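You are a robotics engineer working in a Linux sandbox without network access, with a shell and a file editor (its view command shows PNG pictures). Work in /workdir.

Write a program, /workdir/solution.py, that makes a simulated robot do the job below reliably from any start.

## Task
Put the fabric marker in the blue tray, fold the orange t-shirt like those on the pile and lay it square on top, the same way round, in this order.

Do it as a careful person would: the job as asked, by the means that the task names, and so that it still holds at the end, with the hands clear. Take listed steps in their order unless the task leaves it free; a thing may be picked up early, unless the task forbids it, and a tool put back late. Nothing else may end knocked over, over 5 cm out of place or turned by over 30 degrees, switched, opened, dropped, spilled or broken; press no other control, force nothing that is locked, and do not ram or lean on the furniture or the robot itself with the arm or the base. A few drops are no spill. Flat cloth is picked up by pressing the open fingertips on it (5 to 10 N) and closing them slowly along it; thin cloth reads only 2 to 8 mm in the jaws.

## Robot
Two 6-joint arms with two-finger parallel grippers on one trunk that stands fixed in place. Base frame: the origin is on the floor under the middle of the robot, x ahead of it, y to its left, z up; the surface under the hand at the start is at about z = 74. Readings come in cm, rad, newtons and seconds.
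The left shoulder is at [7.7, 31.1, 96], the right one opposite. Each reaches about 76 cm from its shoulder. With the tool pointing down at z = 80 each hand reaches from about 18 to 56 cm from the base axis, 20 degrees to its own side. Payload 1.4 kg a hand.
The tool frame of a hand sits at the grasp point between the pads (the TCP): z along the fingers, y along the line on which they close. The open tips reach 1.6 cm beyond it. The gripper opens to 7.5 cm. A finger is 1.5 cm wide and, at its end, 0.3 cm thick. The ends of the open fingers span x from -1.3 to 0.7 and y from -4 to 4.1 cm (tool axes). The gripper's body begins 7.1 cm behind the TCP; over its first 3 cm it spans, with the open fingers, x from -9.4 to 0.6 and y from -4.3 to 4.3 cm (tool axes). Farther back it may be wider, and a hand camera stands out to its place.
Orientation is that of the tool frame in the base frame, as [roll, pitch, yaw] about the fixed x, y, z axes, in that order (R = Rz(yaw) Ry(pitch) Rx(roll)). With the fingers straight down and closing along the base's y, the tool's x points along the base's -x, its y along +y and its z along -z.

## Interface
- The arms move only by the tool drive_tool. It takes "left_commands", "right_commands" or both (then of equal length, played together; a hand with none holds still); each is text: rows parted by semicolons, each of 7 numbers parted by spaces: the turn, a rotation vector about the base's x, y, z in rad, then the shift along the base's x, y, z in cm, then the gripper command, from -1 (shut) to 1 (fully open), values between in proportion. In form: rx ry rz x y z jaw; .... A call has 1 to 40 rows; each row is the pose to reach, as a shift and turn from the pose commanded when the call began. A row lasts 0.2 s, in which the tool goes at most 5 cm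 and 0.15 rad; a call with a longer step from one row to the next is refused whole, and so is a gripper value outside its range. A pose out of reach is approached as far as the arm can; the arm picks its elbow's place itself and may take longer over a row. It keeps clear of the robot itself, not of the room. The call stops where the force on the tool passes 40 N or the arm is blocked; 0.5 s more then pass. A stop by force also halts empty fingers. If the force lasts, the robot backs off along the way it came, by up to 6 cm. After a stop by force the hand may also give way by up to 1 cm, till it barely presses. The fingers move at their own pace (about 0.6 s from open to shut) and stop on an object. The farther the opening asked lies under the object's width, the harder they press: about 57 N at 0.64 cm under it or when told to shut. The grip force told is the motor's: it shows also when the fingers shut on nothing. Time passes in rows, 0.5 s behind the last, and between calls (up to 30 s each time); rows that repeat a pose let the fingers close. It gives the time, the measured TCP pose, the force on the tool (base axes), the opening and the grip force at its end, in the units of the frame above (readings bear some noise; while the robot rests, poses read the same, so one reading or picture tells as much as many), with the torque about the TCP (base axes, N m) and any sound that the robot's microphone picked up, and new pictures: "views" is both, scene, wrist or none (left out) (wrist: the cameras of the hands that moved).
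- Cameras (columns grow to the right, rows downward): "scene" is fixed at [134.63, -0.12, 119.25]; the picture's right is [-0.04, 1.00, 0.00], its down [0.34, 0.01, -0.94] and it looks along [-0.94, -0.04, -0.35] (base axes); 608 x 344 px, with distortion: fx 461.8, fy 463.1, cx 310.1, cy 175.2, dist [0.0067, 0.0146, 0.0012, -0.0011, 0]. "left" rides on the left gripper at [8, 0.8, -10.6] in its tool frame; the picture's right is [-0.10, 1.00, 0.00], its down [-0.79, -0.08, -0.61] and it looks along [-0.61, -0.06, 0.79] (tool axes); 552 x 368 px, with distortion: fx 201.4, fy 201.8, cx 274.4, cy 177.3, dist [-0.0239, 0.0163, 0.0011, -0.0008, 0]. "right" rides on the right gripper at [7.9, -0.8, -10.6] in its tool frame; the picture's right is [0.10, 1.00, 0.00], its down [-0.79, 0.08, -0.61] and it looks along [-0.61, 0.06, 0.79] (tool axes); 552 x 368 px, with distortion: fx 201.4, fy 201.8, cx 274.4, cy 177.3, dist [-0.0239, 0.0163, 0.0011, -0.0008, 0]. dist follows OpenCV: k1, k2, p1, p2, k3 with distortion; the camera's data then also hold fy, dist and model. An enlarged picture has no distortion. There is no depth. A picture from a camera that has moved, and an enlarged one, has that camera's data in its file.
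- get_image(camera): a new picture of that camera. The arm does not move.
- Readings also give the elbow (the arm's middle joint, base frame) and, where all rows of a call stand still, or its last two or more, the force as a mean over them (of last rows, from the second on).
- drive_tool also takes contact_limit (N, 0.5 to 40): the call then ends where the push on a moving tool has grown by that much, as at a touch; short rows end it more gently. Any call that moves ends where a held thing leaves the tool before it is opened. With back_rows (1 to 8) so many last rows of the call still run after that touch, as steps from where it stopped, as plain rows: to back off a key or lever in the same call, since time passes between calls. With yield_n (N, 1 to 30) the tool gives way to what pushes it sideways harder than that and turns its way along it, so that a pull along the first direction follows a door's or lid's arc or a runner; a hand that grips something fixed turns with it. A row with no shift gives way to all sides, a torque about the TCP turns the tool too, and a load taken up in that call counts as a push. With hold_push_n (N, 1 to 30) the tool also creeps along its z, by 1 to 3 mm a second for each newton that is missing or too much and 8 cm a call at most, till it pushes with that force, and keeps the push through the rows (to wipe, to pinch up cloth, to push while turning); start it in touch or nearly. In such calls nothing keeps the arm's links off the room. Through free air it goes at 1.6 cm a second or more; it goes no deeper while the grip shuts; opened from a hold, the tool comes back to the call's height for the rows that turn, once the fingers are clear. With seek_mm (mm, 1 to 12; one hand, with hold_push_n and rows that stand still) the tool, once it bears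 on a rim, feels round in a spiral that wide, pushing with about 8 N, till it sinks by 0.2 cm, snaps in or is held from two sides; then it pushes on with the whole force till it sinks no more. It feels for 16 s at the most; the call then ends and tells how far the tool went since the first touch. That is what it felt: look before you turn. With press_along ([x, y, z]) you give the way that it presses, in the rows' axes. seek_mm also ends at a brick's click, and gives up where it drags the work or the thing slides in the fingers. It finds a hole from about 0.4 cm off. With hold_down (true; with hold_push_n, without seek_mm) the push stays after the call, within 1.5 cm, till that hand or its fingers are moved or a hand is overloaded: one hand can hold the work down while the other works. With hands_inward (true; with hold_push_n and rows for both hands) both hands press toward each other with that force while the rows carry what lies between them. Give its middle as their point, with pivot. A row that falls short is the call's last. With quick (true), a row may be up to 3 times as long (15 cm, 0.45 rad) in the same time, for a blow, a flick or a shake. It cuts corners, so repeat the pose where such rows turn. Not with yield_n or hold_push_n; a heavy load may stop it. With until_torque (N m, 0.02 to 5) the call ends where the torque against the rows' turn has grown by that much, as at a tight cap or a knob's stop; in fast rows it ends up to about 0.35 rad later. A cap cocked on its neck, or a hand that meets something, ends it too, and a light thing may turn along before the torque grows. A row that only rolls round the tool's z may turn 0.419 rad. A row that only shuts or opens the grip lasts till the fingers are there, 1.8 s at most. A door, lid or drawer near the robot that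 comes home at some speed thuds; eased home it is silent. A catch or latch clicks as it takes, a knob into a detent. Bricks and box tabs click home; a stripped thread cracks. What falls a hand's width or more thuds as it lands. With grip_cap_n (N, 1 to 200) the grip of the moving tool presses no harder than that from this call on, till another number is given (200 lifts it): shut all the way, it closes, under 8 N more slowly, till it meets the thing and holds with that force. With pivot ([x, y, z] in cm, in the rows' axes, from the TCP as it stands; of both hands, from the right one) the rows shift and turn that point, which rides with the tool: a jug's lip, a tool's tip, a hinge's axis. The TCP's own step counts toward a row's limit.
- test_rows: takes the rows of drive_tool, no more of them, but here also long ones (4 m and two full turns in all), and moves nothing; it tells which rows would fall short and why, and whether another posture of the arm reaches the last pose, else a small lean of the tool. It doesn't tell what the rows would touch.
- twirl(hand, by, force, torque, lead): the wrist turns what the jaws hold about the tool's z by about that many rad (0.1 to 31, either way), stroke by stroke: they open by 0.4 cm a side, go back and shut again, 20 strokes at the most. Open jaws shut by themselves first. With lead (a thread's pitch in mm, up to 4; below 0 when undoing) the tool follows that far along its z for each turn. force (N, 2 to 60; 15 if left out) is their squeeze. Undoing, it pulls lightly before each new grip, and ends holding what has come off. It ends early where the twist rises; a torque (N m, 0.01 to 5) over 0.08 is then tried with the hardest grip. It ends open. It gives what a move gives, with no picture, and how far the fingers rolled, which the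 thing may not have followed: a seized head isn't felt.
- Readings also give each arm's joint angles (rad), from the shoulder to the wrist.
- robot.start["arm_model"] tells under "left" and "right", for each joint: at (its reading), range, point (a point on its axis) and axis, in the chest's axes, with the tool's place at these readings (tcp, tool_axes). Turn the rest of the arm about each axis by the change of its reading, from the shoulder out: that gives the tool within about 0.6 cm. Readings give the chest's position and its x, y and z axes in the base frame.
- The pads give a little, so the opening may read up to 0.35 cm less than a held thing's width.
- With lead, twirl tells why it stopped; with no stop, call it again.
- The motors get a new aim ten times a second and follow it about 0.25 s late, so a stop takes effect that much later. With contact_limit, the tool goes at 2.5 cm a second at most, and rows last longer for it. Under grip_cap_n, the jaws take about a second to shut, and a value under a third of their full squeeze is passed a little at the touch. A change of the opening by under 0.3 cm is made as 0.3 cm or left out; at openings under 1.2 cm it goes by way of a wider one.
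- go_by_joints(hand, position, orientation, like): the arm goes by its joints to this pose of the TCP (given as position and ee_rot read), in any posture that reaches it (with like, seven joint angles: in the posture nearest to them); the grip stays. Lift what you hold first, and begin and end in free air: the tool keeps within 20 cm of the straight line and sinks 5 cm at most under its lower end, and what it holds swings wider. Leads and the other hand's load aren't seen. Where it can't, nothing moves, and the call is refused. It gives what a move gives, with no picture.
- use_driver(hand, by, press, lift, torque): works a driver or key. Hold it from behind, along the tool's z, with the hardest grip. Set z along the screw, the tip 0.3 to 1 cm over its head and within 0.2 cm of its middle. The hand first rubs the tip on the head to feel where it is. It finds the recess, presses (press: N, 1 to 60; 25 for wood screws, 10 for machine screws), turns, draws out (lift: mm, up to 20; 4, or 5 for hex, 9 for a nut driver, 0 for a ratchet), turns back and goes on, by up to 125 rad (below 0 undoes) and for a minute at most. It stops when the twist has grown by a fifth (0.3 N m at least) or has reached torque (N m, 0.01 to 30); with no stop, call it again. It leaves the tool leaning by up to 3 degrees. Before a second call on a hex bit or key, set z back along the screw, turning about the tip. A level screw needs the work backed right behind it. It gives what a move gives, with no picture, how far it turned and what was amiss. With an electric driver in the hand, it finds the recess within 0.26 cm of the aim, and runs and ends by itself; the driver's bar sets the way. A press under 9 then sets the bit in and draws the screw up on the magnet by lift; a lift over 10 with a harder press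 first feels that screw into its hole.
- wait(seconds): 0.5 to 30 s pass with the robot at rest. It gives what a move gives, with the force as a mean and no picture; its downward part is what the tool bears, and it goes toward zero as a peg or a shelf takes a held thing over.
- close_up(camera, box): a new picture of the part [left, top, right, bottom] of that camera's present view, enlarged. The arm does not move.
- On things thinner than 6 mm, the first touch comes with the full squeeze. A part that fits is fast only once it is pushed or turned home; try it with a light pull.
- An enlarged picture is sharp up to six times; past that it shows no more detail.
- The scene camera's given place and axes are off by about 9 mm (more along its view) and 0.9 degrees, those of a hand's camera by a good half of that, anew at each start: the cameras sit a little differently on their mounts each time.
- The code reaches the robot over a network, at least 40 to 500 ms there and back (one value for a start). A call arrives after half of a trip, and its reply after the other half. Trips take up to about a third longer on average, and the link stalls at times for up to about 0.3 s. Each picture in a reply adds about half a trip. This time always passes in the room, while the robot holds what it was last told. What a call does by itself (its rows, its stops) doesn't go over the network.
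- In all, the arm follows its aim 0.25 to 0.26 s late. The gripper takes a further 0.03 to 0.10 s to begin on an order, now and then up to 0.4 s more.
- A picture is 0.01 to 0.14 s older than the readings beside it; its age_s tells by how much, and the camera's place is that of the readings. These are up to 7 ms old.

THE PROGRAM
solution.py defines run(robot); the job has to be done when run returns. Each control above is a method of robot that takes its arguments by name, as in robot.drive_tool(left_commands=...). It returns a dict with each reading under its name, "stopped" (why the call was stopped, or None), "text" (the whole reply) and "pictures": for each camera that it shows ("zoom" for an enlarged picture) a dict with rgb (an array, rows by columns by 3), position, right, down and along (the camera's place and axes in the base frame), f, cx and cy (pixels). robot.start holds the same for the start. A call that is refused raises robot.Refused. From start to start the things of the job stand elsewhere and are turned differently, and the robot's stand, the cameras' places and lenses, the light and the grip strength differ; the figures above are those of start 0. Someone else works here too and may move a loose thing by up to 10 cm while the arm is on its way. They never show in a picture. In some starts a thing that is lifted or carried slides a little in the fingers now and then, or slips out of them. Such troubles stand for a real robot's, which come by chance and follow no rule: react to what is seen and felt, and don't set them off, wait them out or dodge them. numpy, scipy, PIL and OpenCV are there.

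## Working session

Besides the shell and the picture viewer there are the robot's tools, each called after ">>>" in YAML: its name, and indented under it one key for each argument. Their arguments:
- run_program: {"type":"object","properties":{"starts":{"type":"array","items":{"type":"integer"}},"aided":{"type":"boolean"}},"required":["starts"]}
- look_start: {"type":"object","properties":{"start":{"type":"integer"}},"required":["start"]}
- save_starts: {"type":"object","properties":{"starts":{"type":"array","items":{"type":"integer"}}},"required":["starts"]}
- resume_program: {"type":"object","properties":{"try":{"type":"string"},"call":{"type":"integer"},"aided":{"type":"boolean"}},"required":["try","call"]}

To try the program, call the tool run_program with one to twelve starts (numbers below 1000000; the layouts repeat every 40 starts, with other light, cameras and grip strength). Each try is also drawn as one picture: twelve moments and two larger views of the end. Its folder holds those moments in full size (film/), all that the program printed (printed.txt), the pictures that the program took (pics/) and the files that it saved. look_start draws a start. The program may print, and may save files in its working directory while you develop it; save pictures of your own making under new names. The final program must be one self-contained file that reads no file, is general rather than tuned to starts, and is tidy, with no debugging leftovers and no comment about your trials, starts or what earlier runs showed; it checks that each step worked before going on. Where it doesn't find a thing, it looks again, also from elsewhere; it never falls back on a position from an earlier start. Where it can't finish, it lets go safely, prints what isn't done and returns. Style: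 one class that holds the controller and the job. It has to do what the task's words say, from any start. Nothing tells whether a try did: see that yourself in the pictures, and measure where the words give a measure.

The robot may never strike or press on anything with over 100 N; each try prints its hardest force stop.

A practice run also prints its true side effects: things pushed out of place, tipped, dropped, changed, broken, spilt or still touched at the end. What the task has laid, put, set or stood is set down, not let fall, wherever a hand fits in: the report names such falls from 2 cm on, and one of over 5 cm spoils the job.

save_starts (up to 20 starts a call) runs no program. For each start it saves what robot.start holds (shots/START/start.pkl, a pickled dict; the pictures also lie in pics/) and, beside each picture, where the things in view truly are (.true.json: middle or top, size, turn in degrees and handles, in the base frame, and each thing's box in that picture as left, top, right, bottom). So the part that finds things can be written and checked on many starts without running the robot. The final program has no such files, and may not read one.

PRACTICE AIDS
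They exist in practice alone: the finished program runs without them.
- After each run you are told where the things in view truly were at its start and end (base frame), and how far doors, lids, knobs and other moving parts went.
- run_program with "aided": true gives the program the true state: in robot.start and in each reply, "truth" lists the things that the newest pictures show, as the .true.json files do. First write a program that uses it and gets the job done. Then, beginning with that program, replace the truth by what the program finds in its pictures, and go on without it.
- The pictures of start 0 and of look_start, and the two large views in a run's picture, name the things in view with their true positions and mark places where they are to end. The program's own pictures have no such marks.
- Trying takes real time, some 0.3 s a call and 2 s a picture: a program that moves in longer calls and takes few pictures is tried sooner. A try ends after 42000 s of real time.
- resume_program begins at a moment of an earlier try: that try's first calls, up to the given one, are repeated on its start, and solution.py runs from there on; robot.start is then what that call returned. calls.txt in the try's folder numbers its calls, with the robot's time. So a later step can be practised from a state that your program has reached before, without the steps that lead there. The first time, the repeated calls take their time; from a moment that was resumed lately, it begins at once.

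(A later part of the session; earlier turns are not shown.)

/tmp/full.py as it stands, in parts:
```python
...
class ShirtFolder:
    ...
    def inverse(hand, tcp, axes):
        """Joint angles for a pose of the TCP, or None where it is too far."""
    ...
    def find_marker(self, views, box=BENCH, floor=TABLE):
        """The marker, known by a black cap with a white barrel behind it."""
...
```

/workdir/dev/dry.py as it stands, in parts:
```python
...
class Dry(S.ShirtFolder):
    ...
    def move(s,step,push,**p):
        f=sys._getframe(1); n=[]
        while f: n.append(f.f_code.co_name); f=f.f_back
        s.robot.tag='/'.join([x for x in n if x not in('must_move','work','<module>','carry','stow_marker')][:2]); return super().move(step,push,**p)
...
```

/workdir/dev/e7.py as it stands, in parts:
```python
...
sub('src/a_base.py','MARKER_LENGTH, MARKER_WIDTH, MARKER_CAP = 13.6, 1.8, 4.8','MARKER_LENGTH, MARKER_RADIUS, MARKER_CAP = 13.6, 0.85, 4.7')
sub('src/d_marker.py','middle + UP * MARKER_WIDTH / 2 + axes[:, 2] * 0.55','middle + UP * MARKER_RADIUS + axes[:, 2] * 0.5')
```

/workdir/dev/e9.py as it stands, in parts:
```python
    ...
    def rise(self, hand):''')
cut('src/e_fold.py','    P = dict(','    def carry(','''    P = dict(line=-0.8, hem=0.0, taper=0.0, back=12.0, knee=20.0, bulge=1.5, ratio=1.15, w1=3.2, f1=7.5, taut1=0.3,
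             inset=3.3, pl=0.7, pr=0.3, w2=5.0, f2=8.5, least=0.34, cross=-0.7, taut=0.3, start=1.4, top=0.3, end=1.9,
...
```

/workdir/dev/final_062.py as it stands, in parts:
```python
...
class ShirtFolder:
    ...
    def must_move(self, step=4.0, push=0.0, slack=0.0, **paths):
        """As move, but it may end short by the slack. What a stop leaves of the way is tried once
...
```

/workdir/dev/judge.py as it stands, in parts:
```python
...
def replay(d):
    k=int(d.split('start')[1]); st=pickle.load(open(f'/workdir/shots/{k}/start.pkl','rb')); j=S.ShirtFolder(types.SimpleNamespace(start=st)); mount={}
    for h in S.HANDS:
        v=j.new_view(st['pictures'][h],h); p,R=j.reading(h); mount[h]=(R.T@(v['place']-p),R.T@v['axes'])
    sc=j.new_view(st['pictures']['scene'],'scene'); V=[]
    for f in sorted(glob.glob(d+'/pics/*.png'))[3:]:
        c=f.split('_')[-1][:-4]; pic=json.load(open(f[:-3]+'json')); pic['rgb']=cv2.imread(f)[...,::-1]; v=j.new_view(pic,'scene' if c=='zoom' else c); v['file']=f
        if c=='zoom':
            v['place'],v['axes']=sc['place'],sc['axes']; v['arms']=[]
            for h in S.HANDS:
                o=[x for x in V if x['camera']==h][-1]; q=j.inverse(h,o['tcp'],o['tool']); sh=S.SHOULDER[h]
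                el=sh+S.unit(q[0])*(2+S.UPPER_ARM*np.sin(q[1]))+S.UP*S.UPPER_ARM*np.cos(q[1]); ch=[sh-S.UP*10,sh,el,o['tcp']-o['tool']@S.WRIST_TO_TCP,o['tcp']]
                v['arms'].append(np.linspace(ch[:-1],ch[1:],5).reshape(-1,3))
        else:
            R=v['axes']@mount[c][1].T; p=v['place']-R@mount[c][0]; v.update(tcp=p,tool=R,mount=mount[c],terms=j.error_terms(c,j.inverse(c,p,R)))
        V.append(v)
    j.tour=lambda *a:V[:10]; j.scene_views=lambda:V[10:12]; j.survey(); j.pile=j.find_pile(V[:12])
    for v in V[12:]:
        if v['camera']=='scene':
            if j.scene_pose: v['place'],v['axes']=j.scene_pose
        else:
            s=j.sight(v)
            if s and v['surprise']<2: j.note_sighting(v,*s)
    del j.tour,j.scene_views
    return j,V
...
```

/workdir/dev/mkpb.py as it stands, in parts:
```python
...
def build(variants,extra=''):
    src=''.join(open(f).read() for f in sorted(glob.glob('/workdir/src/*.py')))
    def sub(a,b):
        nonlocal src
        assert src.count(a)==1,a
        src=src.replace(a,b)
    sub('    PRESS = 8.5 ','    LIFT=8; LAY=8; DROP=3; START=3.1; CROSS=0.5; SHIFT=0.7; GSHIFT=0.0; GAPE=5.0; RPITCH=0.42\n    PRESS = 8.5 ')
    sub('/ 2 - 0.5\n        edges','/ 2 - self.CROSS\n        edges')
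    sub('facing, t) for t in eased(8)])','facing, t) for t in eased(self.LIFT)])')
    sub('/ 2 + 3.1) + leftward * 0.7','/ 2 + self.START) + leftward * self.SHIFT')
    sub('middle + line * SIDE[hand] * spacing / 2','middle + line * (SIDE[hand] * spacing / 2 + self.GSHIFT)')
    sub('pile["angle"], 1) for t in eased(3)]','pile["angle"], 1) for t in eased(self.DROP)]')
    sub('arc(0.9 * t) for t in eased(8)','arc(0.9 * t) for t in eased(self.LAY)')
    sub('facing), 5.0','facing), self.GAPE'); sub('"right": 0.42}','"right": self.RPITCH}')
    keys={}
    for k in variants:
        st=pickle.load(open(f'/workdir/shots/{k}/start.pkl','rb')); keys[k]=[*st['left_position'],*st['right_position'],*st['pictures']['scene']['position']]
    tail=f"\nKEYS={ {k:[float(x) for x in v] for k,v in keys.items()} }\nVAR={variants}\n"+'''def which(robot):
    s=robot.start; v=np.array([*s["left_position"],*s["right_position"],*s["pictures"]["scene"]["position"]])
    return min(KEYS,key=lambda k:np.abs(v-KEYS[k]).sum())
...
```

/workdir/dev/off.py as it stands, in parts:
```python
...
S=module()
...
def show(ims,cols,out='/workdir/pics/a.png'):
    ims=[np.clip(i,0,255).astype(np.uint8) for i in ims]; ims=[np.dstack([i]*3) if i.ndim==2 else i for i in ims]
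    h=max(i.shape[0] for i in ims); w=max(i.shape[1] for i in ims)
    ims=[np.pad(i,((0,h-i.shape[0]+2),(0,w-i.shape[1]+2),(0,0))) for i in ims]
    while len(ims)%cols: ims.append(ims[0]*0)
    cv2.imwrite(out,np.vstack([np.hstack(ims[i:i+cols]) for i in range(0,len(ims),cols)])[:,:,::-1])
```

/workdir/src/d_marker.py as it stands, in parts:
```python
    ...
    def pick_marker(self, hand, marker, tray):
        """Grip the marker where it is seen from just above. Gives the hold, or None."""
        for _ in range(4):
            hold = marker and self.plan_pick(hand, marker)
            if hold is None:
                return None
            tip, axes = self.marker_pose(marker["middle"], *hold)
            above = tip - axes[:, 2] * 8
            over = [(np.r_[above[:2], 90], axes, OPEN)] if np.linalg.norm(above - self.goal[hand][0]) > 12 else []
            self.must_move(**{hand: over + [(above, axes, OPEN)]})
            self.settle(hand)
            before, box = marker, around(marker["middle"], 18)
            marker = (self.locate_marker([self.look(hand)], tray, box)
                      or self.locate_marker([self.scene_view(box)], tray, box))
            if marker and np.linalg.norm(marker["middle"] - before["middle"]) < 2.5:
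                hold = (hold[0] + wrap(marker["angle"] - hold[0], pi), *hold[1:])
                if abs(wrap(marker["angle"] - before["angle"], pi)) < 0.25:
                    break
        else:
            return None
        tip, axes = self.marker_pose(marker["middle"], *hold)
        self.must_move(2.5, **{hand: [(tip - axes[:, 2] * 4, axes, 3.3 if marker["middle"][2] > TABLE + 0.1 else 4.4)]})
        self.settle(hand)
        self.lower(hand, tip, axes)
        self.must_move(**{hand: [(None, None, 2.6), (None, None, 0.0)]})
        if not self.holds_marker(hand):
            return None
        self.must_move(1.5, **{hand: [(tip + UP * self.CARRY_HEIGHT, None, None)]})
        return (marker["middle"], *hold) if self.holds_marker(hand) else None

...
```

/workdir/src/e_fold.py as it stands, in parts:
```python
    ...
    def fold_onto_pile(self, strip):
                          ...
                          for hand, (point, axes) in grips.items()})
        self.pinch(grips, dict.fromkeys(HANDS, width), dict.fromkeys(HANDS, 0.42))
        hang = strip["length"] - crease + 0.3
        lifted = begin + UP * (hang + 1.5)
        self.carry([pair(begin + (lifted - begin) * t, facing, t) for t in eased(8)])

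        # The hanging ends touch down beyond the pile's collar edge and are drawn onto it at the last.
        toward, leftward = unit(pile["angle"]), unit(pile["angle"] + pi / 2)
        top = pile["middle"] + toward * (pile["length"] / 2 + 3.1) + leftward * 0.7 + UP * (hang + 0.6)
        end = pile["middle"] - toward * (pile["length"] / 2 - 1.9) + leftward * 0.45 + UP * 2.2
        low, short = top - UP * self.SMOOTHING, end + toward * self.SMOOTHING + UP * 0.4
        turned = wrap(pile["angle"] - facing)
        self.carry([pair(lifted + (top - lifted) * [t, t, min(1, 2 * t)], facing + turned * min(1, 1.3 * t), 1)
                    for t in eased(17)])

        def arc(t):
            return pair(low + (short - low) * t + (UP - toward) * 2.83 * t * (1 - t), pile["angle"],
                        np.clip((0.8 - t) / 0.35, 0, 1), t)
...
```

```bash
cd /workdir/dev; export OMP_NUM_THREADS=1 OPENBLAS_NUM_THREADS=1; cat > p280.py <<'E'
from judge import *
d='/workdir/runs/062_start280'; j,V=replay(d)
ims=[]
for v in V[12:]:
    n=os.path.basename(v['file']); k=int(n[:3])
    if k>100: break
    if v['camera']!='scene':
        m=j.find_marker([v],(20,60,5,45)); e=v['terms']@j.arm_error[v['camera']]
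        print(n,'surprise',round(v.get('surprise',-1),2),'tcp',v['tcp'].round(1),'z',v['tool'][:,2].round(2),'q',j.inverse(v['camera'],v['tcp'],v['tool']).round(2),'err',e[:3].round(1),np.degrees(e[3:]).round(1),m and (m['middle'].round(1),round(m['angle'],2)))
    else:
        m=j.find_marker([v],(20,60,5,45)); print(n,m and (m['middle'].round(1),round(m['angle'],2)))
    if k in(37,44,50,79,90,96): im=v['rgb'].copy(); cv2.putText(im,n,(4,16),0,.6,(255,255,0),1); ims.append(im)
print((j.arm_error['right']*S.ERROR_SPREAD).round(3))
pickle.dump((j.arm_error,j.shirt,j.pile),open('/tmp/e280.pkl','wb'))
show(ims,3)
E
python3 p280.py
```

```text
025_left.png surprise 0.17 tcp [50.6 30.5 83.7] z [-0.03  0.03 -1.  ] q [ 0.01  1.03  0.86  1.28  0.03 -0.11] err [0.5 0.2 0.3] [-1.7 -1.7  1.9] (array([51.3, 30.8, 74. ]), np.float64(3.26))
037_left.png surprise 0.06 tcp [27.6 25.1 89.6] z [-0.02  0.03 -1.  ] q [-0.06 -0.07  2.23  1.    0.03 -1.22] err [ 0.6 -0.1  0.4] [-1.9 -1.9  1.9] (array([27.9, 25.1, 74. ]), np.float64(4.35))
039_zoom.png None
041_zoom.png (array([27.5, 25.5, 74. ]), np.float64(4.37))
044_right.png surprise 0.29 tcp [26.2 21.1 83.1] z [ 0.18  0.44 -0.88] q [ 1.2   0.91  1.13  0.6  -0.01 -0.02] err [ 0.1 -0.3 -0.5] [ 0.5  0.4 -0.2] (array([27.9, 25.2, 74. ]), np.float64(4.34))
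050_right.png surprise 0.28 tcp [26.1 21.2 84.6] z [ 0.17  0.42 -0.89] q [ 1.2   0.93  1.04  0.7  -0.01 -0.  ] err [ 0.1 -0.3 -0.5] [ 0.5  0.4 -0.3] (array([27.7, 25.3, 74. ]), np.float64(4.34))
053_zoom.png None
054_zoom.png (array([27.3, 25.4, 74. ]), np.float64(4.38))
057_left.png surprise 0.1 tcp [32.2 37.6 99.2] z [ 0.12  0.02 -0.99] q [ 0.24  0.06  1.71  1.26 -0.01  0.27] err [0.4 0.3 0.3] [-1.7 -2.1  1.6] (array([28. , 25.2, 74. ]), np.float64(4.34))
058_right.png surprise 0.06 tcp [ 31.  -26.9 101.4] z [ 0.04 -0.18 -0.98] q [ 0.39  0.01  1.72  1.45 -0.18 -1.01] err [-0.   0.1  0.1] [ 2.1 -1.  -1. ] None
061_left.png surprise 0.06 tcp [45.6 31.5 97.4] z [ 0.    0.02 -1.  ] q [-0.08  0.55  1.16  1.44  0.02  1.25] err [0.5 0.4 0.2] [-1.8 -1.6  1.9] (array([27.8, 25.3, 74. ]), np.float64(4.34))
062_right.png surprise 0.07 tcp [ 48.7 -34.   97.3] z [ 0.18 -0.02 -0.98] q [-0.08  0.66  0.96  1.35 -0.01 -0.1 ] err [ 0.2 -0.   0.3] [ 1.5 -1.6 -0.7] None
065_left.png surprise 0.09 tcp [42.7 13.8 97.4] z [ 0.05 -0.04 -1.  ] q [-0.48  0.61  1.05  1.42 -0.01  0.65] err [0.3 0.2 0.2] [-1.9 -0.6  1.7] None
066_right.png surprise 0.13 tcp [ 41.8 -16.1  97.2] z [ 0.    0.02 -1.  ] q [ 0.45  0.55  1.14  1.44  0.02 -0.86] err [0.1 0.  0.1] [ 1.9 -0.7 -1. ] None
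069_left.png surprise 0.12 tcp [31.  14.2 96. ] z [-0.1  -0.01 -0.99] q [-0.41  0.25  1.64  1.34 -0.05 -0.98] err [ 0.3 -0.2  0.4] [-1.9 -1.   2. ] (array([27.8, 25.4, 74. ]), np.float64(4.34))
070_right.png surprise 0.08 tcp [ 29.8 -20.3  96.1] z [-0.13  0.01 -0.99] q [0.27 0.19 1.72 1.36 0.04 0.55] err [0.3 0.3 0.2] [ 1.2 -1.5 -1.1] None
072_left.png surprise 0.06 tcp [ 26.7  44.6 100.4] z [-0.03  0.03 -1.  ] q [0.54 0.1  1.63 1.42 0.04 0.27] err [0.5 0.4 0.2] [-1.  -2.7  1.9] (array([27.9, 25.3, 74. ]), np.float64(4.38))
073_right.png surprise 0.09 tcp [ 26.8 -45.1 100.4] z [-0.05 -0.02 -1.  ] q [-0.56  0.13  1.6   1.45 -0.04 -0.27] err [ 0.3 -0.   0.1] [ 0.8 -2.7 -1. ] None
075_zoom.png None
076_zoom.png (array([27.6, 25.4, 74. ]), np.float64(4.28))
079_left.png surprise 0.09 tcp [27.3 25.  83.5] z [-0.04  0.03 -1.  ] q [-0.06  0.05  2.38  0.74  0.03 -1.24] err [ 0.7 -0.1  0.4] [-1.9 -1.9  1.9] (array([27.7, 25.2, 74. ]), np.float64(4.34))
090_left.png surprise 0.02 tcp [27.6 25.1 89.6] z [-0.02  0.03 -1.  ] q [-0.06 -0.07  2.23  1.    0.03 -1.22] err [ 0.6 -0.1  0.5] [-1.9 -1.9  1.9] (array([27.6, 25.1, 74. ]), np.float64(4.34))
092_zoom.png None
093_zoom.png (array([27.3, 25.4, 74. ]), np.float64(4.38))
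096_right.png surprise 0.15 tcp [25.7 21.4 83.4] z [ 0.18  0.43 -0.88] q [ 1.21  0.92  1.1   0.63 -0.01  0.  ] err [ 0.1 -0.3 -0.5] [ 0.4  0.4 -0.2] (array([27.7, 25.3, 74. ]), np.float64(4.32))
[-0.01  0.   -0.   -0.01  0.03  0.01  0.14  0.08 -0.12  0.   -0.01 -0.    0.01 -0.15 -0.1  -0.   -0.02  1.02]
```

View /workdir/pics/a.png

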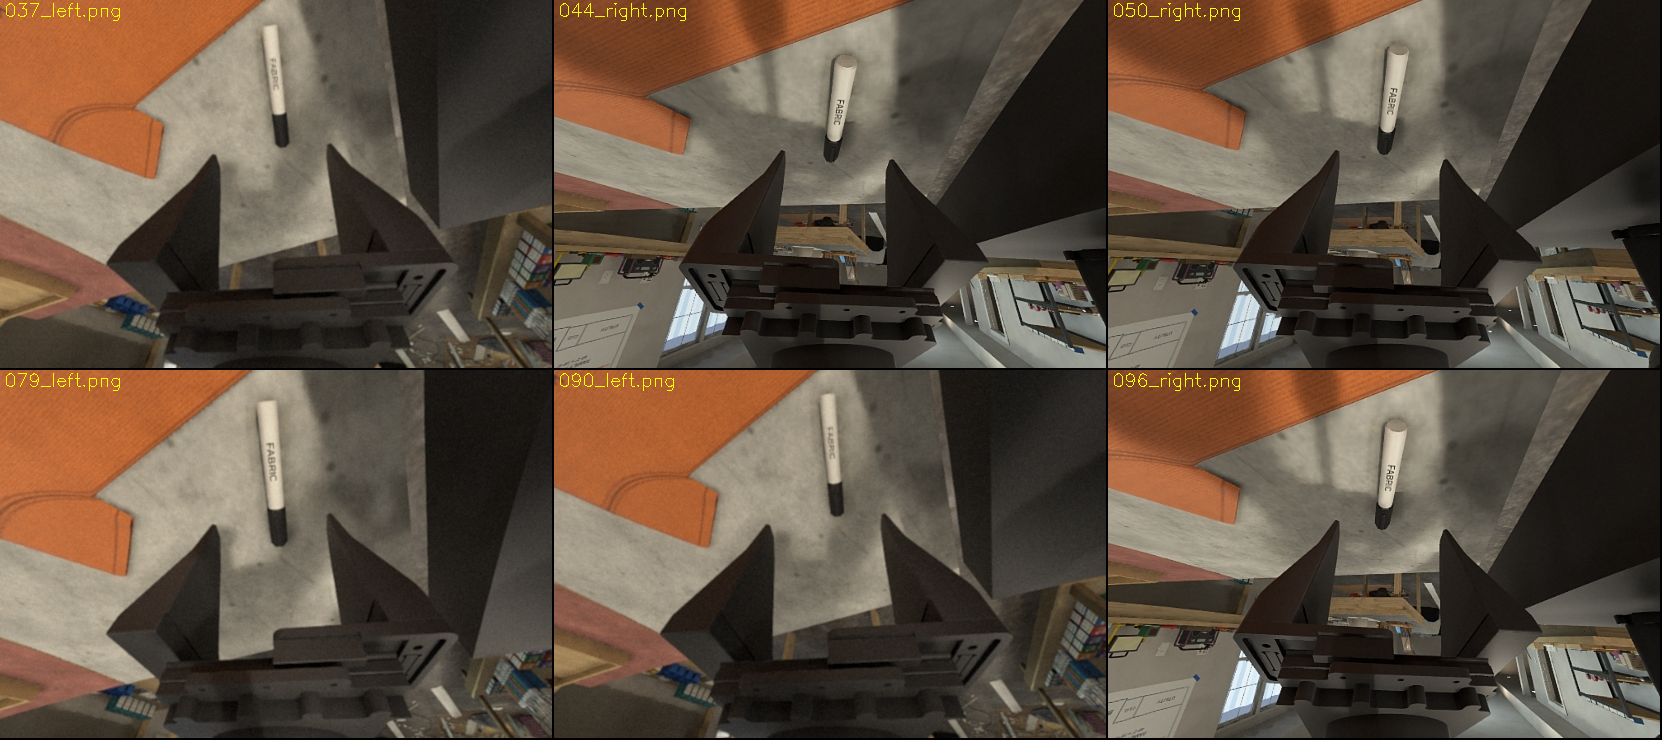

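```bash
cd /workdir; cat > solution.py <<'E'
def run(robot):
    print(robot.start["text"][:1800])
E
```

```text
(no output)
```

>>> resume_program:
  try: "062_start280"
  call: 36

```text
start 280: the program ran to its end; ended at 81 s after 0 calls; force stops 1, the hardest at 40 N; side effects: crew marker is still touched; picture: runs/064_start280/film.png
truly, at the start (base frame, cm): fabric marker middle [50.5, 30.7, 74.8], turned 8.0 degrees; blue tray top [63.6, -37.5, 74.4], turned -72.0 degrees; orange t-shirt middle [42.8, 1.0, 74.2], its own corners (two of the hem, then the upper outer ends) [[18.5, 16.0, 74.2], [20.9, -17.2, 74.2], [56.0, -23.3, 74.3], [52.5, 27.0, 74.3]], the middle of its top edge [63.1, 2.5, 74.2], 100% lying open; folded orange t-shirt middle [30.0, -32.4, 79.2], turned -89.0 degrees; folded orange t-shirt middle [30.1, -32.3, 77.1], turned -88.0 degrees; folded orange t-shirt middle [30.6, -33.0, 75.0], turned -90.0 degrees
truly, at the end (base frame, cm): fabric marker middle [27.3, 25.0, 74.9], turned 69.0 degrees; blue tray top [63.6, -37.5, 74.4], turned -72.0 degrees; orange t-shirt middle [42.8, 1.0, 74.2], its own corners (two of the hem, then the upper outer ends) [[18.5, 16.0, 74.2], [20.9, -17.2, 74.2], [56.0, -23.3, 74.3], [52.5, 27.0, 74.3]], the middle of its top edge [63.1, 2.5, 74.2], 100% lying open
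t: 81.2
left_position: [26.73, 44.7, 100.41]
left_ee_rot: [3.106, -0.037, -2.873]
left_force: [0.4, 0.7, 0.3]
left_mean force: [-0.52, -0.53, -0.95]
left_torque: [-0.03, 0.0, 0.04]
left_grip_width: 7.46
left_grasp_force: 0.0
left_joint angles: [-0.541, 0.117, 0.0, 1.613, 1.438, 1.614, -0.272]
left_elbow: [10.32, 32.59, 122.21]
right_position: [27.25, 25.14, 76.62]
right_ee_rot: [-3.135, 0.497, -1.939]
right_force: [-0.5, 1.1, -0.6]
right_mean force: [-1.32, -3.45, 2.14]
right_torque: [0.0, 0.01, -0.02]
right_grip_width: 1.44
right_grasp_force: 56.4
right_joint angles: [1.204, 1.223, 0.0, 0.794, 0.627, 1.58, 0.003]
right_elbow: [15.61, -5.01, 105.01]
right joints allow a turn about the tool's z of: [0.698, -1.222]
chest position: [-0.01, 0.02, 95.99]
chest axes: [[1.0, 0.0, 0.0], [0.0, 1.0, 0.0], [0.0, 0.0, 1.0]]
stops so far: 1, the hardest at 40 N
stopped in row 2 (right hand): the force on the tool passed its limit at 40 N (the readings are from after the stop); the commanded pose is now the measured one
```

>>> resume_program:
  try: "062_start280"
  call: 35

```text
start 280: the program ran to its end; ended at 79 s after 0 calls; force stops 0; side effects: none; picture: runs/065_start280/film.png
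truly, at the start (base frame, cm): fabric marker middle [50.5, 30.7, 74.8], turned 8.0 degrees; blue tray top [63.6, -37.5, 74.4], turned -72.0 degrees; orange t-shirt middle [42.8, 1.0, 74.2], its own corners (two of the hem, then the upper outer ends) [[18.5, 16.0, 74.2], [20.9, -17.2, 74.2], [56.0, -23.3, 74.3], [52.5, 27.0, 74.3]], the middle of its top edge [63.1, 2.5, 74.2], 100% lying open; folded orange t-shirt middle [30.0, -32.4, 79.2], turned -89.0 degrees; folded orange t-shirt middle [30.1, -32.3, 77.1], turned -88.0 degrees; folded orange t-shirt middle [30.6, -33.0, 75.0], turned -90.0 degrees
truly, at the end (base frame, cm): fabric marker middle [27.4, 24.9, 74.8], turned 70.0 degrees; blue tray top [63.6, -37.5, 74.4], turned -72.0 degrees; orange t-shirt middle [42.8, 1.0, 74.2], its own corners (two of the hem, then the upper outer ends) [[18.5, 16.0, 74.2], [20.9, -17.2, 74.2], [56.0, -23.3, 74.3], [52.5, 27.0, 74.3]], the middle of its top edge [63.1, 2.5, 74.2], 100% lying open
t: 79.3
left_position: [26.66, 44.7, 100.42]
left_ee_rot: [3.106, -0.04, -2.873]
left_force: [-0.4, 0.0, -0.3]
left_torque: [0.03, 0.0, -0.03]
left_grip_width: 7.46
left_grasp_force: 0.1
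left_joint angles: [-0.543, 0.117, 0.0, 1.613, 1.44, 1.614, -0.274]
left_elbow: [10.4, 32.62, 122.2]
right_position: [27.29, 25.03, 76.48]
right_ee_rot: [-3.131, 0.494, -1.937]
right_force: [-0.2, -2.8, 3.7]
right_torque: [-0.03, 0.13, 0.02]
right_grip_width: 4.42
right_grasp_force: 0.0
right_joint angles: [1.206, 1.223, 0.0, 0.798, 0.627, 1.581, 0.002]
right_elbow: [15.61, -4.91, 105.0]
right joints allow a turn about the tool's z of: [0.524, -0.873]
chest position: [-0.01, 0.01, 95.99]
chest axes: [[1.0, 0.0, 0.0], [0.0, 1.0, 0.0001], [0.0, -0.0001, 1.0]]
```

```bash
cd /workdir; cp dev/final_062.py solution.py; cd dev; export OMP_NUM_THREADS=1 OPENBLAS_NUM_THREADS=1; python3 strips.py 062
```

```text
062_start277 w17.2 R[-8.  -8.1 -8.3 -8.4 -8.6 -8.5 -8.2 -8.3] L[10.1  8.5  7.6  8.6  8.5  8.5  8.5  7.5]
062_start278 w17.2 R[-9.  -9.  -8.4 -8.3 -8.6 -8.2 -7.9 -7.9] L[9.2 8.9 8.4 7.9 8.5 8.4 8.  7.1]
062_start279 w17.8 R[-7.7 -7.8 -8.3 -8.7 -9.  -8.9 -8.1 -8.2] L[9.6 8.8 8.4 8.3 8.9 8.6 8.4 8.1]
062_start280 w17.3 R[-7.9 -8.  -8.3 -8.6 -8.6 -8.5 -8.5 -8.3] L[10.1  8.7  7.9  7.7  8.5  8.5  8.5  7.6]
062_start281 w16.5 R[-7.9 -7.9 -8.  -8.2 -8.3 -8.  -7.7 -7.8] L[8.4 8.2 8.  8.1 8.1 8.2 7.8 7.6]
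062_start282 w18.0 R[-8.3 -8.2 -8.3 -9.1 -9.2 -8.6 -8.1 -7. ] L[10.3  9.8  8.6  8.4  9.   8.8  8.5  7.7]
062_start283 w17.4 R[-7.9 -7.8 -8.  -8.7 -8.9 -8.5 -8.1 -8. ] L[9.1 8.9 8.6 8.5 8.5 8.1 8.3 8.3]
062_start284 w18.1 R[-8.2 -8.1 -8.6 -8.9 -9.2 -9.1 -8.  -7.4] L[9.9 9.9 9.1 8.8 8.7 8.4 8.3 8.1]
062_start285 w18.0 R[-8.4 -8.5 -8.6 -8.9 -9.  -8.7 -8.4 -6.9] L[10.7  9.4  8.7  8.5  8.7  8.8  8.6  8.5]
062_start286 w16.7 R[-7.6 -7.7 -7.9 -8.1 -8.3 -8.3 -8.  -7.5] L[8.7 8.2 8.  8.1 8.3 8.1 8.3 7.7]
062_start287 w17.3 R[-8.9 -8.7 -7.9 -8.3 -8.6 -8.3 -7.7 -6.5] L[10.   9.2  8.7  8.3  8.4  8.3  8.2  8. ]
062_start288 w17.5 R[-8.2 -8.1 -8.1 -8.5 -8.7 -8.7 -8.6 -8.6] L[9.7 8.4 8.1 8.1 8.6 8.6 8.6 7.7]
```

View /workdir/pics/a.png

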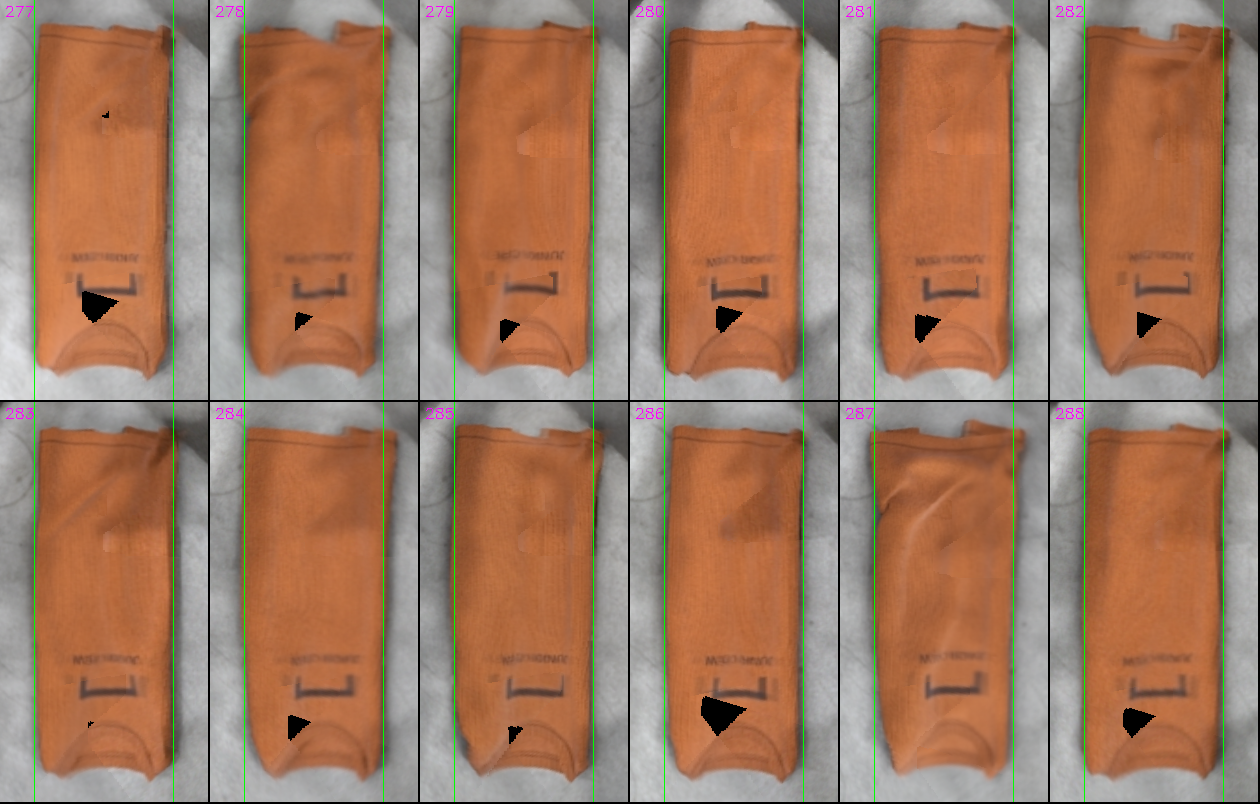

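```bash
cd /workdir; export OMP_NUM_THREADS=1 OPENBLAS_NUM_THREADS=1
python3 - <<'E'
def edit(f,*pairs):
    s=open(f).read()
    for a,b in pairs:
        assert s.count(a)==1,a
        s=s.replace(a,b)
    open(f,'w').write(s)
edit('src/d_marker.py',('''        self.must_move(**{hand: [(None, None, 2.6), (None, None, 0.0)]})
''','''        if not self.move(4.0, 0.0, **{hand: [(None, None, width) for width in (2.6, 1.9, 0.0)]}):
            self.must_move(**{hand: [(None, None, 0.0)]})
'''))
edit('src/e_fold.py',('leftward * 0.7 +','leftward * 0.9 +'),('leftward * 0.45 +','leftward * 0.55 +'))
edit('dev/mkpb.py',("SHIFT=0.7;","SHIFT=0.9;"),("+ leftward * 0.7'","+ leftward * 0.9'"))
E
cat src/*.py > solution.py; awk 'length>120' solution.py; diff dev/final_062.py solution.py; cp solution.py dev/final_066.py; cd dev; python3 dry.py 0 7 2>&1 | cut -c1-220 | head -8
```

```text
1077c1077,1078
<         self.must_move(**{hand: [(None, None, 2.6), (None, None, 0.0)]})
---
>         if not self.move(4.0, 0.0, **{hand: [(None, None, width) for width in (2.6, 1.9, 0.0)]}):
>             self.must_move(**{hand: [(None, None, 0.0)]})
1351,1352c1352,1353
<         top = pile["middle"] + toward * (pile["length"] / 2 + 3.1) + leftward * 0.7 + UP * (hang + 0.6)
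<         end = pile["middle"] - toward * (pile["length"] / 2 - 1.9) + leftward * 0.45 + UP * 2.2
---
>         top = pile["middle"] + toward * (pile["length"] / 2 + 3.1) + leftward * 0.9 + UP * (hang + 0.6)
>         end = pile["middle"] - toward * (pile["length"] / 2 - 1.9) + leftward * 0.55 + UP * 2.2
0 t=177 [[1.2, 0.0, 0.0], [-1.3, 0.5, 0.2]] reach 0.8(look_at_pile) arms 4.8(grip_fold_line) beam 2.4(fold_sides/fol) cam 1.3(press/pinch) realbeam 2.3(fold_sides/fol) pile 8.1(carry_marker/b)
7 t=182 [[1.2, 0.3, 0.0], [-1.3, 0.5, 0.0]] reach 0.7(fold_sides/fol) arms 4.7(press/pinch) beam 1.0(fold_sides/fol) cam 1.4(press/pinch) realbeam 1.6(let_go/fold_on) pile 7.6(set_marker_dow)
beam fold_onto_pile/fold_shirt r (1.8, 7, (12, [20.0, -43.9, 81.6], [0.02, 0.31, -0.95]))
beam fold_sides/fold_shirt r (1.0, 7, (0, [25.4, -2.8, 74.0], [-0.0, -0.23, -0.97]))
beam let_go/fold_sides r (1.4, 7, (0, [24.7, -2.6, 74.4], [-0.02, -0.24, -0.97]))
beam pinch/grip_fold_line r (1.9, 7, (0, [21.6, 6.5, 71.5], [-0.36, 0.16, -0.92]))
beam press/pinch r (1.4, 7, (0, [21.7, 6.2, 70.6], [-0.35, 0.15, -0.92]))
cam press/pinch (1.3, 0, (0, [36.1, 11.1, 70.4], [0.29, -0.4, -0.87]))
```

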